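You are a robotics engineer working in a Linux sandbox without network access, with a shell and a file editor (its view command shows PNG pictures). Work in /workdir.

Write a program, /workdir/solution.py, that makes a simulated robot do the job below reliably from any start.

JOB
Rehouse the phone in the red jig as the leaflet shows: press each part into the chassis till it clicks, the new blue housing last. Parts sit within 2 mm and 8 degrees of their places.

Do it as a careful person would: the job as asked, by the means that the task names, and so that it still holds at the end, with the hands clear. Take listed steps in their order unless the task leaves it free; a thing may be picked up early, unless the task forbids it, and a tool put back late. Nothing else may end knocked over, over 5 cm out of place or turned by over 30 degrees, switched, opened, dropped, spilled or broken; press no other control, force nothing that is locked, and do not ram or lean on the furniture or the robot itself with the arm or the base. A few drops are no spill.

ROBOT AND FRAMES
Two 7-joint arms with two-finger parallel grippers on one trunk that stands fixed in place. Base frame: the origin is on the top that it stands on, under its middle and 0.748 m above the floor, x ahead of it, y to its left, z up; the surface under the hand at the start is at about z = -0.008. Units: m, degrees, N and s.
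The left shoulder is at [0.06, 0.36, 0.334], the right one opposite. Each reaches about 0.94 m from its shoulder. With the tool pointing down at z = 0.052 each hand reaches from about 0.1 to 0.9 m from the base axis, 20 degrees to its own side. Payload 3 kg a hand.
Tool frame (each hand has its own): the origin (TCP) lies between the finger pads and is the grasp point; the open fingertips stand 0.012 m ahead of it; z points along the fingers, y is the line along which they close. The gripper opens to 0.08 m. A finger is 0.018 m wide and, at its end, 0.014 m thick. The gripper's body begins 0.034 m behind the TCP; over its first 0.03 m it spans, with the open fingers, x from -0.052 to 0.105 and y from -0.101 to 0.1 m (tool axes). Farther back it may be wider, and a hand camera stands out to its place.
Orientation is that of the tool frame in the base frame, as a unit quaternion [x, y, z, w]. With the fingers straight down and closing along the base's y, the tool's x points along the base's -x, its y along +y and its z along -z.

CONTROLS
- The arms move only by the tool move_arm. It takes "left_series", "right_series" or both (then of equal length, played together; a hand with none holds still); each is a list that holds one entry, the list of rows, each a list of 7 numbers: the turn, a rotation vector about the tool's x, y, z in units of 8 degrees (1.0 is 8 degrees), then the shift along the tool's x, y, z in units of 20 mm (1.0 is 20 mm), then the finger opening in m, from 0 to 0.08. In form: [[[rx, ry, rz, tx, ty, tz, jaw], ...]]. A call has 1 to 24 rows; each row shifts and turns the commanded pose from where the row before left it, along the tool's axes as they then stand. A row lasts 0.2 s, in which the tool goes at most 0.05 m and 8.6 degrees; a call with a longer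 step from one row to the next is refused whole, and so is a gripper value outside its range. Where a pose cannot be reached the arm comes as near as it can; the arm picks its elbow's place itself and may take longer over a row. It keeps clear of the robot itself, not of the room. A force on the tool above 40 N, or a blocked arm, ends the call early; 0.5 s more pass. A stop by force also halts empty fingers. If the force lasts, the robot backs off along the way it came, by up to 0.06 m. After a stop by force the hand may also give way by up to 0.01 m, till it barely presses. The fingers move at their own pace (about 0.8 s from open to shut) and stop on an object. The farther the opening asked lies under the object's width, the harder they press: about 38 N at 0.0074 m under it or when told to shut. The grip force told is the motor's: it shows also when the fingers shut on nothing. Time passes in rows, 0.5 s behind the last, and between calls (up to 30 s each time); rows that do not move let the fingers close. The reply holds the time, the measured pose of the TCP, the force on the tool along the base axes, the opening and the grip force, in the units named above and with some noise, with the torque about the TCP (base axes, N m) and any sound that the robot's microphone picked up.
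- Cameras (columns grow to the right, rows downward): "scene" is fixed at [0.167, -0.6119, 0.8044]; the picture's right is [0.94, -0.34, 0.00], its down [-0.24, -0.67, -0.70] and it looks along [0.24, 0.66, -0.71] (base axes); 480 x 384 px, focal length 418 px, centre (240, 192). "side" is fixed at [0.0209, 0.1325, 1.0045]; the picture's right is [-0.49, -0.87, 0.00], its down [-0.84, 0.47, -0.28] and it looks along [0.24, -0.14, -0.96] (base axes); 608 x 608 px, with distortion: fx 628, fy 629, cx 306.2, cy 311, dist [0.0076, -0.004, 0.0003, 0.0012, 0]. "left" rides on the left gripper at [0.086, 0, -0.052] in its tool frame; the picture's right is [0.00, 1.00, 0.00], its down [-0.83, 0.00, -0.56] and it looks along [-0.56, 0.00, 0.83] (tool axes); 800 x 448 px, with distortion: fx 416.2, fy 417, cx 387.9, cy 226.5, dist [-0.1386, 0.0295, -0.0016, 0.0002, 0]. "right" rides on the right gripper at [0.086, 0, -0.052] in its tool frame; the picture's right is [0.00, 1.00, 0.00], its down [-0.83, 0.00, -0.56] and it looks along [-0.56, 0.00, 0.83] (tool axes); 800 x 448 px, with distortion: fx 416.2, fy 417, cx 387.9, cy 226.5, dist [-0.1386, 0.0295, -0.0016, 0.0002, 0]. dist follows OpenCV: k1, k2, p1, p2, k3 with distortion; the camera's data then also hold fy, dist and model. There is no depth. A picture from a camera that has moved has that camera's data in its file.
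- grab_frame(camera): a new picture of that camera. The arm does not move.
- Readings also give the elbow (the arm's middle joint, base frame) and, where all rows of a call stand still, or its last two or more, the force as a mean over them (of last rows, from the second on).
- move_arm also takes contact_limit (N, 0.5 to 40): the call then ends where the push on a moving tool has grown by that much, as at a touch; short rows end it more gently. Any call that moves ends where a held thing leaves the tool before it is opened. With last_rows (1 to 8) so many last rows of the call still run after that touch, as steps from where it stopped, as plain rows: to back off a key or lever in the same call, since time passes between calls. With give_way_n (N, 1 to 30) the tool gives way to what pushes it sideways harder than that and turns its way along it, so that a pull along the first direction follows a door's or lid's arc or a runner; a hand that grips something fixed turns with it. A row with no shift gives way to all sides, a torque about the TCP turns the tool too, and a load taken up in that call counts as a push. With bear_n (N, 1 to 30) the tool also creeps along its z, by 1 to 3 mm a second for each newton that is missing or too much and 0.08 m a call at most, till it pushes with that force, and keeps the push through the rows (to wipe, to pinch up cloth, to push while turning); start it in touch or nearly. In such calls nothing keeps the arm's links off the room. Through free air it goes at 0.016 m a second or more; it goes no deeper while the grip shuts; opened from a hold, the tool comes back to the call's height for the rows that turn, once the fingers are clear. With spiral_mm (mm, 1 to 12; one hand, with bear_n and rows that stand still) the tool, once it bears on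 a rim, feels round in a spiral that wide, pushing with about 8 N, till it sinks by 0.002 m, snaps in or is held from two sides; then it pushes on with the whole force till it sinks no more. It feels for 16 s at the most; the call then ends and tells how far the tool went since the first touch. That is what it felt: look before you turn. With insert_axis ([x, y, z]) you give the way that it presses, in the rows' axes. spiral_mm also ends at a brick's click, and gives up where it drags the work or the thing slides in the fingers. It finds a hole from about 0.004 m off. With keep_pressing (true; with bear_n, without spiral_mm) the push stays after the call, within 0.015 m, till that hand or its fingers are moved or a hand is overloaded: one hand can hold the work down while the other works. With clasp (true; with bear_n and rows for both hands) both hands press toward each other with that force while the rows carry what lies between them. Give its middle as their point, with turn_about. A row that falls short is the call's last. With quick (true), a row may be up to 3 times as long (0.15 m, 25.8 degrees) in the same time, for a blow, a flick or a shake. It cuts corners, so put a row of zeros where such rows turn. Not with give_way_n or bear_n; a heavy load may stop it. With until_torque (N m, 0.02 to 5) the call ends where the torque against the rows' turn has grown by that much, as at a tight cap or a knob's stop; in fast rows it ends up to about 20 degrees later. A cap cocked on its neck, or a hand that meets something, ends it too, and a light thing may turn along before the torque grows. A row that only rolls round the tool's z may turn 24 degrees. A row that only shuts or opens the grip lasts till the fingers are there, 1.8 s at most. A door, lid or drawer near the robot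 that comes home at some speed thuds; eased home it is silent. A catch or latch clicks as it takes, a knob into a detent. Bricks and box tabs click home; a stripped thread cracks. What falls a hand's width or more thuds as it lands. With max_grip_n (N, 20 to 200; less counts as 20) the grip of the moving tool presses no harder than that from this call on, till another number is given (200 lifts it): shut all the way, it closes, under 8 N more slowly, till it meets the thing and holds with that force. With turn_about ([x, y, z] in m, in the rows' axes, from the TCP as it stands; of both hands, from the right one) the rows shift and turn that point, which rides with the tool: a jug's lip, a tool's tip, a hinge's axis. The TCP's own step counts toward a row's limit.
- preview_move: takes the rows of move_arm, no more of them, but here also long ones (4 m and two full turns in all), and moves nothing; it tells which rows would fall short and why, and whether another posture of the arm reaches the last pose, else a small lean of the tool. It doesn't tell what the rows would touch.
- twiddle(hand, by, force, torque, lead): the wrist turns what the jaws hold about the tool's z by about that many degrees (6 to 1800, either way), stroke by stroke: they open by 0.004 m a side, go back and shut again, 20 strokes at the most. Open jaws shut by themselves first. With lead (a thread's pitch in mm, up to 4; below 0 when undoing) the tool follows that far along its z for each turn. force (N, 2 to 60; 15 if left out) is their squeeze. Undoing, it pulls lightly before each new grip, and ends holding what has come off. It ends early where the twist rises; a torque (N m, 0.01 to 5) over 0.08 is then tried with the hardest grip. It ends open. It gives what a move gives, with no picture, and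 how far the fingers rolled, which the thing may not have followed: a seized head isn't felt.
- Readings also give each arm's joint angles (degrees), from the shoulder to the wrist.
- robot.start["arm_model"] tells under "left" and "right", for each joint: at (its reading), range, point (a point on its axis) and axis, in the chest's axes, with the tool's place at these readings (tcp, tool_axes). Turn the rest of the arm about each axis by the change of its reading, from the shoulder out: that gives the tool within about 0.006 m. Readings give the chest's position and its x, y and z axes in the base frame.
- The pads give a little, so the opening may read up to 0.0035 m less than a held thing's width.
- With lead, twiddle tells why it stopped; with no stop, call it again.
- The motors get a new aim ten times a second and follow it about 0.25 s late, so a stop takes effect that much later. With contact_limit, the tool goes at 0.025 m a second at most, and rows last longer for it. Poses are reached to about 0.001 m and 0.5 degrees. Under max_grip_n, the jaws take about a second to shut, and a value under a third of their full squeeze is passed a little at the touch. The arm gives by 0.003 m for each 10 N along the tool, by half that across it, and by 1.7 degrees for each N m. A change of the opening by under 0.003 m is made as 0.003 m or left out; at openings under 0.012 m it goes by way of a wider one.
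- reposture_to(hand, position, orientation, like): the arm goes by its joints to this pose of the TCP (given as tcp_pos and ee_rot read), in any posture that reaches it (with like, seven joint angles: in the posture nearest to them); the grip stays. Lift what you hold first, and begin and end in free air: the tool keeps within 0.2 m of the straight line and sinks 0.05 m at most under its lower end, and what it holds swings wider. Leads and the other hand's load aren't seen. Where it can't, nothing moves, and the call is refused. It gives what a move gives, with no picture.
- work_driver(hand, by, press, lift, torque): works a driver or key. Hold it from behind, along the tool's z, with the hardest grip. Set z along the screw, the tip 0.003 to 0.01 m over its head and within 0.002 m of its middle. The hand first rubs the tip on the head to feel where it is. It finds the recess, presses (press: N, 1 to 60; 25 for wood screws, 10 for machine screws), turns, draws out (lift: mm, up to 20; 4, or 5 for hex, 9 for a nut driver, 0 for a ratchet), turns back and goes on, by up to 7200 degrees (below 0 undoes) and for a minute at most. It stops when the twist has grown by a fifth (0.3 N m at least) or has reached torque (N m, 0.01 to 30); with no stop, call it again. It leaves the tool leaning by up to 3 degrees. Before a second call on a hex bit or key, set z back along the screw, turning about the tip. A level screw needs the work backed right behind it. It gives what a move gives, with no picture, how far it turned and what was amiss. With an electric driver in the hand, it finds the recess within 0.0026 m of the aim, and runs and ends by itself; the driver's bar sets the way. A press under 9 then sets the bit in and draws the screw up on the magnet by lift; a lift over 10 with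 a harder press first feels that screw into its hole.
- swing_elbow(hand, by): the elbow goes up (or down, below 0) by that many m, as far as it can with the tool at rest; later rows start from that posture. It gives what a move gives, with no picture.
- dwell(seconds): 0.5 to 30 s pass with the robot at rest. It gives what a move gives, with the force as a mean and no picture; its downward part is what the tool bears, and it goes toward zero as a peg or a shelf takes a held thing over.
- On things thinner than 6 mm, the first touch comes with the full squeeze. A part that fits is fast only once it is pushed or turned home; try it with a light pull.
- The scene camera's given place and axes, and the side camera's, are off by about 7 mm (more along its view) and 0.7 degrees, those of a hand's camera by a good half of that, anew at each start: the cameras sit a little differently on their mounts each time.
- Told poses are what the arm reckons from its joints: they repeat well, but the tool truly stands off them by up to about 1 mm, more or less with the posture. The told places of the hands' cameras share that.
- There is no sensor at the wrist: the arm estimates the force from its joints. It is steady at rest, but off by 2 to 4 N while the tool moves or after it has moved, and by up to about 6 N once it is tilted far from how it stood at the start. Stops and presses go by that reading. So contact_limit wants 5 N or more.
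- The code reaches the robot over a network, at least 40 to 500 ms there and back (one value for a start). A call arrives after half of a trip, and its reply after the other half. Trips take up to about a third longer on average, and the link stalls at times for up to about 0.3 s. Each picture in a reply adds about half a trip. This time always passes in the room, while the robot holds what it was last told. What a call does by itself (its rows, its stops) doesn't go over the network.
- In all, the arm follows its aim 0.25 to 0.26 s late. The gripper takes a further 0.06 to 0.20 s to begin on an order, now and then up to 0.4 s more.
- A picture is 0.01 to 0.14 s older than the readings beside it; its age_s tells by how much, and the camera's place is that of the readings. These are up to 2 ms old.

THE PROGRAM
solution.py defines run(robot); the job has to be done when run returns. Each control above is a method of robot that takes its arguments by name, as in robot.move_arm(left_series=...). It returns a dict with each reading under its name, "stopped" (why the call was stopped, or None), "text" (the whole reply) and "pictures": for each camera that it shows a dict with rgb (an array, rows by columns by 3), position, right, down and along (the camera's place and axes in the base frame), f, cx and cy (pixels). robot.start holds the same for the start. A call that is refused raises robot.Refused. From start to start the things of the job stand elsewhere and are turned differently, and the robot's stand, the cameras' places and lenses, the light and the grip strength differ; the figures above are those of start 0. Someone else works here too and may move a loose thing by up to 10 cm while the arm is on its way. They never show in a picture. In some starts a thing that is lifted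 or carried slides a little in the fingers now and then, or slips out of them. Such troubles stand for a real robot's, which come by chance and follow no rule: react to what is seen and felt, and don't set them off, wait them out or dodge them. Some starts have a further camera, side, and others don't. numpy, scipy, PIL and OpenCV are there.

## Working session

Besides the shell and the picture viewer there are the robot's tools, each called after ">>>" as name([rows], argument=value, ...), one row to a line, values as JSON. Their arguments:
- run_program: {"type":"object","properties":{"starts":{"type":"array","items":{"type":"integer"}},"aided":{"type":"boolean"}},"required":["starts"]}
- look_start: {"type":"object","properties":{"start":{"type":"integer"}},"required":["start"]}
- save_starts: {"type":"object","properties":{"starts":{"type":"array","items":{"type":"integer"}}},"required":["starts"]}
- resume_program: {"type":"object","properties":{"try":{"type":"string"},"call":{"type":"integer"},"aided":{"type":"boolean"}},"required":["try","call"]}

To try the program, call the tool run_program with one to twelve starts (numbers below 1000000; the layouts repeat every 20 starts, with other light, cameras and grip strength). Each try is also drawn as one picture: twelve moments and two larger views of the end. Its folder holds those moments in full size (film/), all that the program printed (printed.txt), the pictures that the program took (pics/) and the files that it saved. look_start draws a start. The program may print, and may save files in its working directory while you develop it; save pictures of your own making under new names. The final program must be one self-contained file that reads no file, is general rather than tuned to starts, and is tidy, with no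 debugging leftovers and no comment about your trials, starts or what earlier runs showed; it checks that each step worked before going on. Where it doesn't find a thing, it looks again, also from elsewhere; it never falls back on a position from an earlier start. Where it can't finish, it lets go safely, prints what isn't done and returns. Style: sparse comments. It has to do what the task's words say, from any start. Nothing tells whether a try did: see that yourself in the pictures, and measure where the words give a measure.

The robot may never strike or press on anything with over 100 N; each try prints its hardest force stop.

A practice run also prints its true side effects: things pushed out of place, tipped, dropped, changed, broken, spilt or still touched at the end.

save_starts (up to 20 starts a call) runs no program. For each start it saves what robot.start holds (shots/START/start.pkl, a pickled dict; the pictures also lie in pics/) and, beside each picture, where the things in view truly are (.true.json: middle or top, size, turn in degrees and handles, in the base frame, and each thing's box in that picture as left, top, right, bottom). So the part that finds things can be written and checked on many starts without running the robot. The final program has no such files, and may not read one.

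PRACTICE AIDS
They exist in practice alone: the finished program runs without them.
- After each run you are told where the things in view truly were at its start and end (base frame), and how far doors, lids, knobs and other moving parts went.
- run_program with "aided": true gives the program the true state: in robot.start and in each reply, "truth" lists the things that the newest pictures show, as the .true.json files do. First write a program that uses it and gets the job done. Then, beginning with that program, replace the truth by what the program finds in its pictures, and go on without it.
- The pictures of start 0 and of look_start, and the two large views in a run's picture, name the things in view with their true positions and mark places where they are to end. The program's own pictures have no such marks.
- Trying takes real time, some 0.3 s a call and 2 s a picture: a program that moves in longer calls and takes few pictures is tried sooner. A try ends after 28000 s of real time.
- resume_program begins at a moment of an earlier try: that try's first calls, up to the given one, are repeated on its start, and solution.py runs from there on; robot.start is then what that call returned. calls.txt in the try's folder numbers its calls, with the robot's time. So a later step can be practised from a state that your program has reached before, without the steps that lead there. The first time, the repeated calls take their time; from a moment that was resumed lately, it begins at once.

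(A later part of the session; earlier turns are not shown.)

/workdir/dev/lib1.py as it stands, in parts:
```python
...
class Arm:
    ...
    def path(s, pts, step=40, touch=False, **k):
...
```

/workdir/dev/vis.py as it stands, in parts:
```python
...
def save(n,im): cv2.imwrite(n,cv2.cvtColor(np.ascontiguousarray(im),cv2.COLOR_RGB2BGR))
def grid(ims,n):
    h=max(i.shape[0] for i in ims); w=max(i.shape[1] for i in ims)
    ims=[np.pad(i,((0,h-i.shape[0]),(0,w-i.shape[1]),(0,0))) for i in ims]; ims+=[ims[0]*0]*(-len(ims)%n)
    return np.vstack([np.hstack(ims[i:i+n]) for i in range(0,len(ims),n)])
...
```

>>> run_program(starts=[3,5,10,15], aided=true)

```text
start 3: the program ran to its end; ended at 125 s after 93 calls; force stops 0; side effects: none; picture: runs/010_start3/film.png
truly, at the start (base frame, m): blue logic board middle [0.311, -0.123, 0.012], turned -63.0 degrees; green socket board middle [0.18, 0.178, 0.012], turned -96.0 degrees; square camera middle [0.292, 0.187, 0.013], turned -98.0 degrees; gold earpiece middle [0.285, 0.138, 0.012], turned -100.0 degrees; white headphone jack middle [0.278, 0.088, 0.012], turned -95.0 degrees; round vibration motor middle [0.238, 0.195, 0.012], turned -97.0 degrees; long loudspeaker middle [0.231, 0.146, 0.012], turned -99.0 degrees; orange link strip middle [0.195, 0.096, 0.012], turned -101.0 degrees; black board shield middle [0.259, -0.152, 0.012], turned -58.0 degrees; small phone battery middle [0.199, -0.186, 0.012], turned -60.0 degrees; new blue housing middle [0.299, -0.238, 0.014], turned -62.0 degrees; blue charging board middle [0.356, 0.302, 0.039], turned -89.0 degrees; white sleeve middle [0.386, 0.438, 0.027], turned -89.0 degrees; phone leaflet middle [0.561, -0.005, 0.129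], turned -81.0 degrees; power bank leaflet middle [0.551, 0.612, 0.129], turned -89.0 degrees; silver torch lens middle [0.298, 0.302, 0.014], turned -89.0 degrees
truly, at the end (base frame, m): blue logic board middle [0.311, -0.123, 0.012], turned -63.0 degrees; green socket board middle [0.18, 0.178, 0.012], turned -96.0 degrees; square camera middle [0.292, 0.187, 0.013], turned -98.0 degrees; gold earpiece middle [0.285, 0.138, 0.012], turned -100.0 degrees; white headphone jack middle [0.278, 0.088, 0.012], turned -95.0 degrees; round vibration motor middle [0.238, 0.195, 0.012], turned -97.0 degrees; long loudspeaker middle [0.231, 0.146, 0.012], turned -99.0 degrees; orange link strip middle [0.195, 0.096, 0.012], turned -101.0 degrees; black board shield middle [0.259, -0.152, 0.012], turned -58.0 degrees; small phone battery middle [0.199, -0.186, 0.012], turned -60.0 degrees; new blue housing middle [0.299, -0.238, 0.014], turned -62.0 degrees; white sleeve middle [0.386, 0.438, 0.027], turned -89.0 degrees; blue charging board middle [0.356, 0.302, 0.039], turned -89.0 degrees; black top panel middle [0.296, 0.436, 0.001], turned -89.0 degrees; blue port bung middle [0.258, 0.325, 0.014], turned -89.0 degrees; orange cell spacer middle [0.21, 0.435, 0.003], turned -89.0 degrees
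skip left green socket board -41.0 left hand would fall short: row 1 (row 1: joint 5, 6 at its end (1 is at the shoulder); short by 0.007 m and 10.0 degrees; another posture of the arm reaches the last pose)
   >> ['right hand out of reach, approached as far as the arm can: row 6 (row 6: joint 5, 6 at its end (1 is at the shoulder); short by 0.004 m and 6.0 degrees)']
STOP r t 107.8 p [ 213.5 -159.5   61.3] e [-0.2 -5.  -0.7] [ 6.6  -5.9  -7.75] f [-0.1  1.6  0.9] gap 79.6 0.1

start 5: the program crashed; ended at 0 s after 1 calls; force stops 0; side effects: none; picture: runs/010_start5/film.png
truly, at the start (base frame, m): blue logic board middle [0.357, -0.108, 0.008], turned -97.0 degrees; green socket board middle [0.188, 0.199, 0.008], turned -96.0 degrees; square camera middle [0.3, 0.208, 0.009], turned -98.0 degrees; gold earpiece middle [0.293, 0.158, 0.008], turned -100.0 degrees; white headphone jack middle [0.286, 0.109, 0.008], turned -95.0 degrees; round vibration motor middle [0.246, 0.216, 0.008], turned -97.0 degrees; long loudspeaker middle [0.239, 0.166, 0.008], turned -99.0 degrees; orange link strip middle [0.203, 0.117, 0.008], turned -101.0 degrees; black board shield middle [0.297, -0.103, 0.008], turned -92.0 degrees; small phone battery middle [0.228, -0.099, 0.008], turned -94.0 degrees; new blue housing middle [0.282, -0.197, 0.01], turned -96.0 degrees; phone leaflet middle [0.529, -0.004, 0.125], turned -93.0 degrees; blue charging board middle [0.378, 0.32, 0.035], turned -94.0 degrees; white sleeve middle [0.421, 0.452, 0.023], turned -94.0 degrees; silver torch lens middle [0.32, 0.326, 0.01], turned -94.0 degrees; peg holder middle [0.31, 0.326, 0.001], turned -94.0 degrees
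truly, at the end (base frame, m): blue logic board middle [0.357, -0.108, 0.008], turned -97.0 degrees; green socket board middle [0.188, 0.199, 0.008], turned -96.0 degrees; square camera middle [0.3, 0.208, 0.009], turned -98.0 degrees; gold earpiece middle [0.293, 0.158, 0.008], turned -100.0 degrees; white headphone jack middle [0.286, 0.109, 0.008], turned -95.0 degrees; round vibration motor middle [0.246, 0.216, 0.008], turned -97.0 degrees; long loudspeaker middle [0.239, 0.166, 0.008], turned -99.0 degrees; orange link strip middle [0.203, 0.117, 0.008], turned -101.0 degrees; black board shield middle [0.297, -0.103, 0.008], turned -92.0 degrees; small phone battery middle [0.228, -0.099, 0.008], turned -94.0 degrees; new blue housing middle [0.282, -0.197, 0.01], turned -96.0 degrees; phone leaflet middle [0.529, -0.004, 0.125], turned -93.0 degrees; blue charging board middle [0.378, 0.32, 0.035], turned -94.0 degrees; white sleeve middle [0.421, 0.452, 0.023], turned -94.0 degrees; silver torch lens middle [0.32, 0.326, 0.01], turned -94.0 degrees; peg holder middle [0.31, 0.326, 0.001], turned -94.0 degrees
Traceback (most recent call last):
  File "solution.py", line 103, in run
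    a.go([*a.cp[:2], max(a.cp[2], 340)]); polar(a, (*p[:2], 340), down(0, 15)); a.go(p, down(0, 32), hold=2)
    ~~~~^^^^^^^^^^^^^^^^^^^^^^^^^^^^^^^^
  File "solution.py", line 38, in go
    return s.path([(p, R, jaw)] + [(None, None, None)] * hold, **k)
           ~~~~~~^^^^^^^^^^^^^^^^^^^^^^^^^^^^^^^^^^^^^^^^^^^^^^^^^^
  File "solution.py", line 31, in path
    r = s.robot.move_arm(**{s.name + '_series': [[list(map(float, x)) for x in rows[i:i + 24]]]}, **k)
Refused: 0.0801 is not a number from 0 to 0.08

start 10: the program ran to its end; ended at 114 s after 93 calls; force stops 0; side effects: none; picture: runs/010_start10/film.png
truly, at the start (base frame, m): blue logic board middle [0.328, -0.146, 0.009], turned -66.0 degrees; green socket board middle [0.27, 0.142, 0.009], turned -89.0 degrees; square camera middle [0.38, 0.164, 0.011], turned -91.0 degrees; gold earpiece middle [0.379, 0.114, 0.01], turned -93.0 degrees; white headphone jack middle [0.378, 0.064, 0.01], turned -88.0 degrees; round vibration motor middle [0.325, 0.166, 0.009], turned -90.0 degrees; long loudspeaker middle [0.324, 0.116, 0.01], turned -92.0 degrees; orange link strip middle [0.295, 0.062, 0.009], turned -94.0 degrees; black board shield middle [0.274, -0.173, 0.01], turned -61.0 degrees; small phone battery middle [0.213, -0.204, 0.01], turned -63.0 degrees; new blue housing middle [0.309, -0.261, 0.011], turned -65.0 degrees; phone leaflet middle [0.567, 0.064, 0.127], turned -89.0 degrees; blue charging board middle [0.361, 0.284, 0.036], turned -85.0 degrees; small parts mat middle [0.324, 0.116, 0.001], turned -91.0 degrees; silver torch lens middle [0.303, 0.28, 0.012], turned -85.0 degrees; white sleeve middle [0.381, 0.422, 0.024], turned -85.0 degrees
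truly, at the end (base frame, m): blue logic board middle [0.328, -0.146, 0.009], turned -66.0 degrees; green socket board middle [0.27, 0.142, 0.009], turned -89.0 degrees; square camera middle [0.38, 0.164, 0.011], turned -91.0 degrees; gold earpiece middle [0.379, 0.114, 0.01], turned -93.0 degrees; white headphone jack middle [0.378, 0.064, 0.01], turned -88.0 degrees; round vibration motor middle [0.325, 0.166, 0.009], turned -90.0 degrees; long loudspeaker middle [0.324, 0.116, 0.01], turned -92.0 degrees; orange link strip middle [0.295, 0.062, 0.009], turned -94.0 degrees; black board shield middle [0.274, -0.173, 0.01], turned -61.0 degrees; small phone battery middle [0.213, -0.204, 0.01], turned -63.0 degrees; new blue housing middle [0.309, -0.261, 0.011], turned -65.0 degrees; white sleeve middle [0.381, 0.422, 0.024], turned -85.0 degrees; black top panel middle [0.291, 0.414, -0.001], turned -85.0 degrees; blue charging board middle [0.361, 0.284, 0.036], turned -85.0 degrees; silver torch lens middle [0.303, 0.28, 0.012], turned -85.0 degrees; power bank leaflet middle [0.533, 0.607, 0.127], turned -85.0 degrees
skip right small phone battery 27.0 right hand would fall short: row 1 (row 1: the arm would meet the robot's body; short by 0.004 m and 2.0 degrees; another posture of the arm reaches the last pose)

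start 15: the program ran to its end; ended at 139 s after 93 calls; force stops 0; side effects: none; picture: runs/010_start15/film.png
truly, at the start (base frame, m): blue logic board middle [0.372, -0.201, 0.014], turned -116.0 degrees; green socket board middle [0.194, 0.17, 0.014], turned -88.0 degrees; square camera middle [0.304, 0.194, 0.015], turned -90.0 degrees; gold earpiece middle [0.304, 0.144, 0.014], turned -92.0 degrees; white headphone jack middle [0.303, 0.094, 0.014], turned -87.0 degrees; round vibration motor middle [0.249, 0.195, 0.014], turned -89.0 degrees; long loudspeaker middle [0.249, 0.145, 0.014], turned -91.0 degrees; orange link strip middle [0.22, 0.091, 0.014], turned -93.0 degrees; black board shield middle [0.316, -0.178, 0.014], turned -111.0 degrees; small phone battery middle [0.253, -0.151, 0.014], turned -113.0 degrees; new blue housing middle [0.273, -0.262, 0.016], turned -115.0 degrees; phone leaflet middle [0.599, 0.062, 0.131], turned -80.0 degrees; blue charging board middle [0.375, 0.309, 0.041], turned -86.0 degrees; large parts mat middle [0.291, -0.219, 0.009], turned -113.0 degrees; silver torch lens middle [0.317, 0.306, 0.016], turned -86.0 degrees; peg holder middle [0.307, 0.306, 0.007], turned -86.0 degrees
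truly, at the end (base frame, m): blue logic board middle [0.372, -0.201, 0.014], turned -116.0 degrees; green socket board middle [0.194, 0.17, 0.014], turned -88.0 degrees; square camera middle [0.304, 0.194, 0.015], turned -90.0 degrees; gold earpiece middle [0.304, 0.144, 0.014], turned -92.0 degrees; white headphone jack middle [0.303, 0.094, 0.014], turned -87.0 degrees; round vibration motor middle [0.249, 0.195, 0.014], turned -89.0 degrees; long loudspeaker middle [0.249, 0.145, 0.014], turned -91.0 degrees; orange link strip middle [0.22, 0.091, 0.014], turned -93.0 degrees; black board shield middle [0.316, -0.178, 0.014], turned -111.0 degrees; small phone battery middle [0.253, -0.151, 0.014], turned -113.0 degrees; new blue housing middle [0.273, -0.262, 0.016], turned -115.0 degrees; white sleeve middle [0.397, 0.446, 0.029], turned -86.0 degrees; blue charging board middle [0.375, 0.309, 0.041], turned -86.0 degrees; black top panel middle [0.308, 0.44, 0.003], turned -86.0 degrees; blue port bung middle [0.276, 0.326, 0.016], turned -86.0 degrees; orange cell spacer middle [0.222, 0.434, 0.005], turned -86.0 degrees
skip right new blue housing -25.0 right hand would fall short: row 1 (row 1: joint 4 at its end (1 is at the shoulder); short by 0.031 m and 13.0 degrees; another posture of the arm reaches the last pose)
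```

```bash
cd /workdir; ls; ls dev runs; cat dev/lib1.py; cat dev/vis.py; cat dev/edge.py
```

```text
dev
pics
runs
shots
solution.py
start0
tab.py
v
dev:
edge.py
lay.py
layouts.pkl
lib0.py
lib1.py
m1.npy
m1.py
m2.npy
m2.py
m3.py
m4.py
vis.py

runs:
002_start1
003_start0
004_start0
005_start0
006_start0
007_start0
008_start0
009_start19
009_start4
010_start10
010_start15
010_start3
010_start5
import numpy as np, cv2, pickle
from scipy.spatial.transform import Rotation as Rot
np.set_printoptions(precision=2, suppress=True, linewidth=200)
def down(yaw, pitch=0.0, roll=0.0):
    return (Rot.from_euler('z', yaw, degrees=True) * Rot.from_euler('y', pitch, degrees=True) * Rot.from_euler('x', roll, degrees=True)).as_matrix() @ np.diag([-1., 1, -1])
KNOWN = None
class Arm:
    def __init__(s, robot, name):
        s.robot, s.name = robot, name
        s.take(robot.start); s.jaw = s.gap; s.cp, s.cR = s.p, s.R
    def take(s, r):
        s.r = r
        s.p = np.array(r[s.name + '_tcp_pos']) * 1000; s.R = Rot.from_quat(r[s.name + '_ee_rot']).as_matrix()
        s.gap = r[s.name + '_finger_gap'] * 1000; s.f = np.array(r[s.name + '_ft_force']); s.grip = r[s.name + '_gripper_force']
    def extra(s):
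        return [l for l in s.r['text'].split('\n') if not l.startswith(('clock', 'left_', 'right_', 'chest', 'left joints', 'right joints', 'head pan'))]
    def show(s, tag=''):
        print(tag, s.name[0], 't', s.r['clock'], 'p', s.p, 'e', s.p - s.cp, Rot.from_matrix(s.R @ s.cR.T).as_rotvec(degrees=True), 'f', s.f, 'gap %.1f' % s.gap, s.grip)
    def path(s, pts, step=40, touch=False, **k):
        rows = []
        for p, R, jaw in pts:
            p = s.cp if p is None else np.round(np.array(p, float), 1); R = s.cR if R is None else R
            if jaw is not None: s.jaw = jaw
            rv = Rot.from_matrix(s.cR.T @ R).as_rotvec(); d = p - s.cp
            n = max(1, int(np.ceil(max(np.linalg.norm(d) / step, np.degrees(np.linalg.norm(rv)) / 8))))
            for i in range(n):
                Ri = s.cR @ Rot.from_rotvec(rv * i / n).as_matrix()
                rows.append([*np.degrees(rv) / n / 8, *(Ri.T @ (np.round(d * (i + 1) / n, 1) - np.round(d * i / n, 1))) / 20, s.jaw / 1000])
            s.cp, s.cR = p, R
        for i in range(0, len(rows), 24):
            r = s.robot.move_arm(**{s.name + '_series': [[list(map(float, x)) for x in rows[i:i + 24]]]}, **k)
            s.take(r)
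            if s.extra(): print('   >>', s.extra())
            if r['stopped'] or 'measured one' in r['text'] or 'out of reach' in r['text']: s.show('STOP'); s.sync(); return r
        if not touch and np.linalg.norm(s.p - s.cp) > 4: s.show('SHORT'); dump(); raise SystemExit
        return r
    def go(s, p=None, R=None, jaw=None, hold=0, **k):
        return s.path([(p, R, jaw)] + [(None, None, None)] * hold, **k)
    def sync(s): s.cp, s.cR = s.p, s.R
LOG = []
def snap(a, tag):
    r = a.robot.grab_frame(camera=a.name)
    LOG.append(dict(tag=tag, hand=a.name, pic=r['pictures'][a.name], p=a.p, R=a.R, gap=a.gap, truth=r.get('truth')))
    return r
def dump(): pickle.dump(LOG, open('log.pkl', 'wb'))
CAM = np.array([86, 0, -52.]); ALONG = np.array([-0.56, 0, 0.83])
def aim(a, target, dist, R, up=0.0):
    ray = ALONG + up * np.array([0.83, 0, 0.56]); ray = ray / np.linalg.norm(ray)
    return a.go(np.array(target) - R @ (CAM + dist * ray), R, hold=2)
def place(pose, P):
    a = np.radians(pose[3]); c, s = np.cos(a), np.sin(a)
    return np.array(P, float) @ np.array([[c, s, 0], [-s, c, 0], [0, 0, 1]]) + np.asarray(pose[:3])
def settle(a, T, tol=.2, n=6):
    for i in range(n):
        e = a.p - T
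        if abs(e).max() <= tol: break
        a.go(a.cp - .7 * e, hold=1)
def polar(a, p, R, jaw=None):
    c = np.array([60, 360 if a.name == 'left' else -360]); p = np.array(p, float)
    u, v = a.cp[:2] - c, p[:2] - c; a0, a1 = np.arctan2(u[1], u[0]), np.arctan2(v[1], v[0]); rv = Rot.from_matrix(a.cR.T @ R).as_rotvec()
    n = max(1, int(np.ceil(max(np.linalg.norm(p - a.cp) / 33, np.degrees(np.linalg.norm(rv)) / 7.9))))
    pts = []
    for t in np.arange(1, n + 1) / n:
        r = np.linalg.norm(u) * (1 - t) + np.linalg.norm(v) * t; an = a0 + (a1 - a0) * t
        pts.append(([c[0] + r * np.cos(an), c[1] + r * np.sin(an), a.cp[2] * (1 - t) + p[2] * t], a.cR @ Rot.from_rotvec(rv * t).as_matrix(), jaw))
    return a.path(pts + [(None, None, None)] * 2, step=49)
def preview(a, pts):
    cp, cR, rows = a.cp, a.cR, []
    for p, R in pts:
        rows.append([*map(float, np.degrees(Rot.from_matrix(cR.T @ R).as_rotvec()) / 8), *map(float, cR.T @ (np.array(p) - cp) / 20), a.jaw / 1000]); cp, cR = np.array(p), R
    return a.robot.preview_move(**{a.name + '_series': [rows]})['text']
import pickle,cv2,numpy as np
from scipy.spatial.transform import Rotation as Rot
class View:
    def __init__(s,pic,corr=None):
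        s.pic=pic; s.rgb=pic['rgb']; s.img=s.rgb.astype(np.float32)
        M=np.array([pic['right'],pic['down'],pic['along']]).T
        u,_,vt=np.linalg.svd(M); s.R0=u@vt; s.c0=np.array(pic['position'])*1000
        s.f=np.array([pic['f'],pic.get('fy',pic['f'])]); s.c=np.array([pic['cx'],pic['cy']]); s.k=np.array(pic.get('dist',np.zeros(5)))
        s.set(np.zeros(6) if corr is None else corr)
    def set(s,corr):
        s.R=s.R0@Rot.from_rotvec(corr[3:6],degrees=True).as_matrix(); s.o=s.c0+s.R0@corr[:3]
    def proj(s,P):
        q=(P-s.o)@s.R; z=np.maximum(q[...,2],1); x=q[...,0]/z; y=q[...,1]/z
        k1,k2,p1,p2,k3=s.k; r=x*x+y*y; g=1+r*(k1+r*(k2+r*k3))
        return np.stack([x*g+2*p1*x*y+p2*(r+2*x*x), y*g+p1*(r+2*y*y)+2*p2*x*y],-1)*s.f+s.c
    def rect(s,pose,w,h,res,z=0):
        u=np.arange(-w/2,w/2+1e-6,res); v=np.arange(h/2,-h/2-1e-6,-res)
        U,V=np.meshgrid(u,v); P=place(pose,np.stack([U,V,U*0+z],-1))
        m=s.proj(P).astype(np.float32)
        return cv2.remap(s.rgb,m[...,0],m[...,1],cv2.INTER_CUBIC)
def place(pose,P):
    a=np.radians(pose[3]); c,s=np.cos(a),np.sin(a)
    return P@np.array([[c,s,0],[-s,c,0],[0,0,1]])+np.asarray(pose[:3])
def save(n,im): cv2.imwrite(n,cv2.cvtColor(np.ascontiguousarray(im),cv2.COLOR_RGB2BGR))
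def grid(ims,n):
    h=max(i.shape[0] for i in ims); w=max(i.shape[1] for i in ims)
    ims=[np.pad(i,((0,h-i.shape[0]),(0,w-i.shape[1]),(0,0))) for i in ims]; ims+=[ims[0]*0]*(-len(ims)%n)
    return np.vstack([np.hstack(ims[i:i+n]) for i in range(0,len(ims),n)])
def crop(v,P,w,h,k):
    u=v.proj(np.array(P,float)); c=cv2.getRectSubPix(v.rgb,(w,h),(float(u[0]),float(u[1])))
    return cv2.resize(c,None,fx=k,fy=k,interpolation=cv2.INTER_CUBIC)[::-1,::-1]
def ruled(im,w,h,res,step=5):
    im=np.ascontiguousarray(im)
    for x in np.arange(-(w/2//step)*step,w/2,step):
        u=int(round((x+w/2)/res)); cv2.line(im,(u,0),(u,8),(255,255,0),1); cv2.putText(im,'%g'%x,(u-10,20),0,.35,(255,255,0),1)
        for y in np.arange(-(h/2//step)*step,h/2,step):
            v=int(round((h/2-y)/res)); cv2.circle(im,(u,v),1,(0,255,0),-1)
    for y in np.arange(-(h/2//step)*step,h/2,step):
        v=int(round((h/2-y)/res)); cv2.line(im,(0,v),(8,v),(255,255,0),1); cv2.putText(im,'%g'%y,(10,v+4),0,.35,(255,255,0),1)
    return im
from vis import *
from scipy.optimize import least_squares
from scipy.ndimage import gaussian_filter1d
np.set_printoptions(precision=2,suppress=True,linewidth=170)
# edge rows: x,y,nx,ny,z0,z1,channel,sign  (sign: change of channel along the normal)
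def seg(x0,y0,x1,y1,n,z0,z1,ch,sg,k):
    t=(np.arange(k)+.5)/k
    return np.c_[x0+(x1-x0)*t,y0+(y1-y0)*t,np.tile([*n,z0,z1,ch,sg],(k,1))]
def box(cx,cy,w,h,z0,z1,ch,sg,kx,ky,m=1.,inward=False,sides='lrbt'):
    s=-1 if inward else 1; a,b=w/2,h/2; o=[]
    if 'l' in sides:o.append(seg(cx-a,cy-b+m,cx-a,cy+b-m,(-s,0),z0,z1,ch,sg,ky))
    if 'r' in sides:o.append(seg(cx+a,cy-b+m,cx+a,cy+b-m,(s,0),z0,z1,ch,sg,ky))
    if 'b' in sides:o.append(seg(cx-a+m,cy-b,cx+a-m,cy-b,(0,-s),z0,z1,ch,sg,kx))
    if 't' in sides:o.append(seg(cx-a+m,cy+b,cx+a-m,cy+b,(0,s),z0,z1,ch,sg,kx))
    return np.vstack(o)
def ring(cx,cy,d,z0,z1,ch,sg,k):
    a=np.arange(k)*2*np.pi/k
    return np.c_[cx+d/2*np.cos(a),cy+d/2*np.sin(a),np.cos(a),np.sin(a),np.tile([z0,z1,ch,sg],(k,1))]
CH=np.array([[1/3,1/3,1/3],[.7,-.7,0],[.7,0,-.7],[0,-.7,.7],[1,0,0]],np.float32)
def pts(E,pose,v):
    P=place(pose,np.c_[E[:,:2],E[:,5]]); N=place([0,0,0,pose[3]],np.c_[E[:,2:4],E[:,0]*0])
    face=((v.o-P)*N).sum(1)>0
    P[:,2]=pose[2]+np.where(face,E[:,4],E[:,5])
    return P,N
def measure(E,pose,v,r,thr=3):
    P,N=pts(E,pose,v); T=np.cross(N,[0,0,1.])
    bad=np.isnan(P[:,2]); P[bad,2]=0
    u=v.proj(P); t=v.proj(P+T*.1)-u; t/=np.linalg.norm(t,axis=1)[:,None]
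    n=np.c_[t[:,1],-t[:,0]]; n*=np.sign((n*(v.proj(P+N*.1)-u)).sum(1))[:,None]
    s=np.arange(-r-2,r+2.01,.25)
    prof=0
    for a in (-1,0,1):
        m=(u[:,None]+n[:,None]*s[None,:,None]+a*t[:,None]).astype(np.float32)
        prof=prof+cv2.remap(v.img,m[...,0],m[...,1],cv2.INTER_LINEAR)/3
    g=(prof*CH[E[:,6].astype(int)][:,None]).sum(2)
    g=gaussian_filter1d(g,2.8,axis=1,order=1)*4
    g=np.where(E[:,7:8]==0,abs(g),g*E[:,7:8])
    k=g[:,8:-8].argmax(1)+8; i=np.arange(len(k)); a,b,c=g[i,k-1],g[i,k],g[i,k+1]
    ok=(b>thr)&(b>=a)&(b>=c)&~bad&(u[:,0]>8)&(u[:,0]<792)&(u[:,1]>8)&(u[:,1]<440)
    q=(P-v.o)@v.R; ok&=(abs(q[:,0]/q[:,2])<1.2)&(abs(q[:,1]/q[:,2])<.8)
    d=s[k]+.25*np.clip(.5*(a-c)/(a-2*b+c-1e-9),-1,1)
    return u+n*d[:,None],n,ok
def resid(E,pose,v,m):
    q,n,ok=m; P,_=pts(E[ok],pose,v)
    return np.nan_to_num(((v.proj(P)-q[ok])*n[ok]).sum(1))
def draw(E,pose,v,k=2,m=None,im=None):
    if im is None: im=cv2.resize(v.rgb,None,fx=k,fy=k,interpolation=cv2.INTER_CUBIC)
    P,_=pts(E,pose,v)
    for i,u in enumerate(v.proj(P)):
        if np.all(abs(u)<2000): cv2.circle(im,tuple(int(round(x)) for x in ((u+.5)*k-.5)*16),14,(0,255,0) if m is None or m[2][i] else (255,0,255),-1,cv2.LINE_AA,4)
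    return im
```

```bash
cd /workdir; cat dev/m2.py; echo -----; cat dev/lay.py; echo -----; diff solution.py dev/lib1.py | head -120; cat shots/0/pics/*scene*.true.json | head -60
```

```text
from edge import *
L=pickle.load(open('runs/004_start0/log.pkl','rb'));V=[View(l['pic']) for l in L[:17]]
x1=np.load('dev/m1.npy'); nan=np.nan
# z measured from the jig plate's top
D=dict(zf=3.4,zr=4.8,zrim=5.6,jw=92.5,jh=157,ow=58,oh=123,oz=2.5,xin=25.7,yb=-57.3,g1=-46.3,m0=-44.6,m1=-34.4,b0=-32.8,b1=15.3,l0=16.8,l1=44.1,t0=45.7,t1=55.9,
  bx1=14.5,bx2=16,mx1=-15.2,sx0=-13.8,c0=-22.1,c1=-11.5,e0=-7.3,e1=7.3,j0=12.4,j1=21.1)
K=list(D)
def model(x):
    d=type('o',(),dict(zip(K,x))); zf,zr=d.zf,d.zr
    H=lambda y,x0,x1,s,k,z=zr: seg(x0,y,x1,y,(0,s),zf,z,0,1,k)
    Vv=lambda x,y0,y1,s,k,z=zr: seg(x,y0,x,y1,(s,0),zf,z,0,1,k)
    E=[box(0,0,d.jw,d.jh,nan,0,1,-1,20,30,7), box(0,0,d.ow,d.oh,0,d.oz,1,1,8,25,19),
       Vv(-d.xin,-31,42,1,30,d.zrim),Vv(d.xin,-50,42,-1,30,d.zrim),H(d.yb,-19,19,1,15,d.zrim),
       H(d.g1,-24,14,-1,15),H(d.m0,-12,13,1,12),H(d.m1,-12,13,-1,12),H(d.b0,-24,13,1,15),H(d.b1,-24,13,-1,15),H(d.l0,-24,14,1,15),H(d.l1,-24,24,-1,20),
       *[H(y,a,b,s,5) for y,s in((d.t0,1),(d.t1,-1)) for a,b in((-21,-13),(-6,6),(14,20))],
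       Vv(d.bx1,-31,14,-1,20),Vv(d.bx2,-44,15,1,20),Vv(d.mx1,-43,-36,-1,6),Vv(d.sx0,-43,-36,1,6),
       *[Vv(x,47.5,54,s,6) for x,s in((d.c0,1),(d.c1,-1),(d.e0,1),(d.e1,-1),(d.j0,1),(d.j1,-1))]]
    return np.vstack(E)
n=len(V)
x=np.r_[x1[:6],x1[6:8],2,x1[9],[D[k] for k in K],np.zeros(6*n)]
def setup(x):
    dv=x[-6*n:].reshape(n,6)
    for v,d in zip(V,dv): v.set(x[:6]+d)
    return model(x[10:10+len(K)]),x[6:10],dv
for r in (4,2.5,1.5,1.5):
    E,pose,_=setup(x); M=[measure(E,pose,v,r) for v in V]
    def f(x):
        E,pose,dv=setup(x)
        return np.concatenate([resid(E,pose,v,m) for v,m in zip(V,M)]+[(dv*[1,1,1,5,5,5]).ravel()*1.0])
    s=least_squares(f,x,loss='soft_l1',f_scale=.3,max_nfev=8); x=s.x; print(len(s.fun),np.median(abs(s.fun)))
print(x[:10]); print({k:round(float(a),2) for k,a in zip(K,x[10:])}); E,pose,dv=setup(x); print(dv)
np.save('dev/m2.npy',x)
save('v/a.png',grid([draw(E,pose,V[i],2,M[i])[::-1,::-1] for i in (5,13)],1))
-----
import json,glob
from vis import *
KEY={'blue logic board':'logic','green socket board':'socket','square camera':'camera','gold earpiece':'earpiece','white headphone jack':'jack','round vibration motor':'motor','long loudspeaker':'speaker','orange link strip':'strip','black board shield':'shield','small phone battery':'battery','new blue housing':'housing','stripped phone chassis':'chassis','phone leaflet':'leaflet','blue charging board':'charger','peg holder':'peg','white sleeve':'sleeve'}
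def layout(s):
    d={}
    for f in glob.glob(f'shots/{s}/pics/*.true.json'):
        for t in json.load(open(f))['things']:
            if t['name'] in KEY: d[KEY[t['name']]]=(np.array([*np.array(t['centre'][:2])*1000,t['foot_top_z'][0]*1000,t['yaw']]),np.array(t['size'])*1000)
    st=pickle.load(open(f'shots/{s}/start.pkl','rb')); z=d['battery'][0][2]-3; best=None
    for c in ('scene','side'):
        v=View(st['pictures'][c]); im=v.rect(np.array([280,-150,z,0]),400,800,1).astype(np.float32)
        red=((im[...,0]-im[...,1])/(im.sum(2)+20)>.15).astype(np.uint8)
        for k in cv2.findContours(cv2.morphologyEx(red,cv2.MORPH_CLOSE,np.ones((9,9))),cv2.RETR_EXTERNAL,cv2.CHAIN_APPROX_NONE)[0]:
            (x,y),(w,h),a=cv2.minAreaRect(k)
            if w<h: w,h,a=h,w,a-90
            e=abs(w-160)+abs(h-95)
            if best is None or e<best[0]: best=(e,np.array([80+x,250-y,z,-a-90]))
    d['chassis']=(best[1],np.array([58,123,6]))
    return d
if __name__=='__main__':
    ims=[]; A={}
    for s in range(20):
        d=A[s]=layout(s); im=np.full((290,480,3),255,np.uint8); y0=500 if s!=19 else 200
        px=lambda p:np.stack([(y0-p[...,1])/2,(560-p[...,0])/2],-1).astype(np.int32)
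        for k,(p,z) in d.items():
            cv2.polylines(im,[px(place(p,np.array([[1,1,0],[1,-1,0],[-1,-1,0],[-1,1,0]])*z/2))],True,(255,0,0) if k=='chassis' else (0,0,255) if k in('charger','leaflet','sleeve') else (0,0,0),1)
        for c in ((60,360),(60,-360),(0,0)): cv2.circle(im,tuple(map(int,px(np.array(c)))),32,(90,90,90),-1)
        cv2.putText(im,str(s),(5,20),0,.7,(0,0,0),2); ims.append(im)
        print(s,np.round(d['chassis'][0]), 'leaf front', np.round(place(d['leaflet'][0],np.array([0,-96,0]))[:2]) if 'leaflet' in d else None,'charger in jig', np.round(place([0,0,0,-d['chassis'][0][3]],d['charger'][0][:3]-d['chassis'][0][:3])))
    pickle.dump(A,open('dev/layouts.pkl','wb'))
    save('v/a.png',grid(ims,4))
-----
72,119d71
< class View:
<     def __init__(s,pic,corr=None):
<         s.pic=pic; s.rgb=pic['rgb']; s.img=s.rgb.astype(np.float32)
<         M=np.array([pic['right'],pic['down'],pic['along']]).T
<         u,_,vt=np.linalg.svd(M); s.R0=u@vt; s.c0=np.array(pic['position'])*1000
<         s.f=np.array([pic['f'],pic.get('fy',pic['f'])]); s.c=np.array([pic['cx'],pic['cy']]); s.k=np.array(pic.get('dist',np.zeros(5)))
<         s.set(np.zeros(6) if corr is None else corr)
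<     def set(s,corr):
<         s.R=s.R0@Rot.from_rotvec(corr[3:6],degrees=True).as_matrix(); s.o=s.c0+s.R0@corr[:3]
<     def proj(s,P):
<         q=(P-s.o)@s.R; z=np.maximum(q[...,2],1); x=q[...,0]/z; y=q[...,1]/z
<         k1,k2,p1,p2,k3=s.k; r=x*x+y*y; g=1+r*(k1+r*(k2+r*k3))
<         return np.stack([x*g+2*p1*x*y+p2*(r+2*x*x), y*g+p1*(r+2*y*y)+2*p2*x*y],-1)*s.f+s.c
<     def rect(s,pose,w,h,res,z=0):
<         u=np.arange(-w/2,w/2+1e-6,res); v=np.arange(h/2,-h/2-1e-6,-res)
<         U,V=np.meshgrid(u,v); P=place(pose,np.stack([U,V,U*0+z],-1))
<         m=s.proj(P).astype(np.float32)
<         return cv2.remap(s.rgb,m[...,0],m[...,1],cv2.INTER_CUBIC)
< def jig(v):
<     im=v.rect(np.array([280,0,4,0]),400,500,1).astype(np.float32); best=None
<     red=((im[...,0]-im[...,1])/(im.sum(2)+20)>.15).astype(np.uint8)
<     for k in cv2.findContours(cv2.morphologyEx(red,cv2.MORPH_CLOSE,np.ones((9,9))),cv2.RETR_EXTERNAL,cv2.CHAIN_APPROX_NONE)[0]:
<         (x,y),(w,h),a=cv2.minAreaRect(k)
<         if w<h: w,h,a=h,w,a-90
<         e=abs(w-160)+abs(h-95)
<         if best is None or e<best[0]: best=(e,np.array([80+x,250-y,4,-a-90]))
<     return best[1]
< def run(robot):
<     L, R = Arm(robot, 'left'), Arm(robot, 'right')
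<     T = {t['name']: t for t in robot.start['truth']}
<     for a, p in ((L, (310, 150, 300)), (R, (330, -250, 300))):
<         a.go([*a.cp[:2], max(a.cp[2], 340)]); polar(a, (*p[:2], 340), down(0, 15)); a.go(p, down(0, 32), hold=2)
<         T.update({t['name']: t for t in snap(a, 'wide')['truth']})
<     P = {k: np.array([*np.array(t['centre']) * 1000, t['yaw']]) for k, t in T.items()}
<     J = jig(View(LOG[0]['pic'])); J[2] = P['small phone battery'][2] - 2
<     park = {'left': (330, 450, 300), 'right': (330, -480, 300)}
<     polar(R, park['right'], down(0))
<     for a, names in ((L, ('gold earpiece', 'long loudspeaker', 'green socket board', 'orange link strip')), (R, ('blue logic board', 'black board shield', 'small phone battery', 'new blue housing'))):
<         polar(a, (J[0] + 30, J[1], 130), down(0))
<         todo = [('jig', J, J[3] + 90 + y, pi, d, j) for y, pi, d, j in ((0, 25, 190, 80), (0, 0, 125, 20), (-90, 10, 140, 50), (0, 0, 105, 10), (70, 10, 140, 80))]
<         for n in names: todo += [(n, P[n], P[n][3] + 90 + y, pi, d + 25 * ('housing' in n), 80) for y, pi, d in ((0, -12, 115), (-35 if a is L else 35, 25, 135))]
<         for tag, tg, yaw, pitch, d, jaw in todo:
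<             Rr = down(yaw, pitch); p = tg[:3] - Rr @ (CAM + d * ALONG)
<             t = preview(a, [(p, Rr)])
<             if 'every' not in t: print('skip', a.name, tag, yaw, t); continue
<             a.go(p, Rr, jaw, hold=4); snap(a, tag)
<         a.go([*a.cp[:2], 130], down(0)); polar(a, (J[0] + 30, J[1], 200), down(0)); polar(a, park[a.name], down(0))
<     LOG.append((P, J)); dump()
{"time_s": 0.0, "things": [{"name": "blue logic board", "centre": [0.3, -0.16, 0.007], "size": [0.051, 0.027, 0.004], "yaw": -104.0, "tilt": 0, "foot_top_z": [0.005, 0.009], "box": [217, 281, 232, 303]}, {"name": "green socket board", "centre": [0.242, 0.191, 0.007], "size": [0.051, 0.011, 0.004], "yaw": -85.0, "tilt": 0, "foot_top_z": [0.005, 0.009], "box": [157, 183, 166, 196]}, {"name": "square camera", "centre": [0.351, 0.222, 0.008], "size": [0.01, 0.01, 0.007], "yaw": -87.0, "tilt": 0, "foot_top_z": [0.005, 0.012]}, {"name": "gold earpiece", "centre": [0.353, 0.172, 0.007], "size": [0.014, 0.01, 0.005], "yaw": -89.0, "tilt": 0, "foot_top_z": [0.005, 0.01]}, {"name": "white headphone jack", "centre": [0.356, 0.122, 0.008], "size": [0.008, 0.01, 0.005], "yaw": -84.0, "tilt": 0, "foot_top_z": [0.005, 0.01]}, {"name": "round vibration motor", "centre": [0.296, 0.219, 0.007], "size": [0.01, 0.01, 0.004], "yaw": -86.0, "tilt": 0, "foot_top_z": [0.005, 0.009]}, {"name": "long loudspeaker", "centre": [0.299, 0.169, 0.007], "size": [0.028, 0.01, 0.005], "yaw": -88.0, "tilt": 0, "foot_top_z": [0.005, 0.01], "box": [180, 184, 187, 193]}, {"name": "orange link strip", "centre": [0.273, 0.113, 0.007], "size": [0.009, 0.079, 0.004], "yaw": -90.0, "tilt": 0, "foot_top_z": [0.005, 0.009], "box": [164, 200, 195, 211]}, {"name": "black board shield", "centre": [0.241, -0.149, 0.007], "size": [0.051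, 0.027, 0.005], "yaw": -99.0, "tilt": 0, "foot_top_z": [0.005, 0.01], "box": [189, 283, 205, 307]}, {"name": "small phone battery", "centre": [0.174, -0.136, 0.008], "size": [0.04, 0.048, 0.006], "yaw": -101.0, "tilt": 0, "foot_top_z": [0.005, 0.011], "box": [152, 290, 176, 311]}, {"name": "new blue housing", "centre": [0.216, -0.24, 0.009], "size": [0.058, 0.123, 0.008], "yaw": -103.0, "tilt": 0, "foot_top_z": [0.005, 0.013], "box": [165, 320, 229, 356]}, {"name": "phone leaflet", "centre": [0.529, 0.156, 0.125], "size": [0.42, 0.193, 0.265], "yaw": -80.0, "tilt": 0, "foot_top_z": [-0.008, 0.257], "box": [204, 51, 320, 241]}, {"name": "large parts mat", "centre": [0.225, -0.195, 0.002], "size": [0.17, 0.185, 0.02], "yaw": -101.0, "tilt": 0, "foot_top_z": [-0.008, 0.012], "box": [149, 278, 246, 366]}, {"name": "stripped phone chassis", "centre": [0.287, 0.001, 0.005], "size": [0.058, 0.123, 0.006], "yaw": -84.0, "tilt": 0, "foot_top_z": [0.002, 0.007], "box": [170, 221, 225, 255]}, {"name": "blue charging board", "centre": [0.339, 0.316, 0.034], "size": [0.007, 0.04, 0.077], "yaw": -84.0, "tilt": 2, "foot_top_z": [-0.004, 0.073]}]}
```

```bash
cd /workdir; cat > /tmp/a.py <<'E'
import sys; sys.path.insert(0,'dev')
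from vis import *
L=pickle.load(open('runs/010_start3/log.pkl','rb'))
print([(i,l['tag'],l['hand']) for i,l in enumerate(L[:-1])])
save('v/a.png',grid([L[i]['pic']['rgb'][::-1,::-1] for i in (0,1,2,3,4,5)],2))
E
python3 /tmp/a.py
```

```text
[(0, 'wide', 'left'), (1, 'wide', 'right'), (2, 'jig', 'left'), (3, 'jig', 'left'), (4, 'jig', 'left'), (5, 'jig', 'left'), (6, 'jig', 'left'), (7, 'gold earpiece', 'left'), (8, 'gold earpiece', 'left'), (9, 'long loudspeaker', 'left'), (10, 'long loudspeaker', 'left'), (11, 'green socket board', 'left'), (12, 'orange link strip', 'left'), (13, 'orange link strip', 'left'), (14, 'jig', 'right'), (15, 'jig', 'right'), (16, 'jig', 'right'), (17, 'jig', 'right'), (18, 'jig', 'right'), (19, 'blue logic board', 'right'), (20, 'blue logic board', 'right'), (21, 'black board shield', 'right'), (22, 'black board shield', 'right'), (23, 'small phone battery', 'right'), (24, 'small phone battery', 'right'), (25, 'new blue housing', 'right'), (26, 'new blue housing', 'right')]
```

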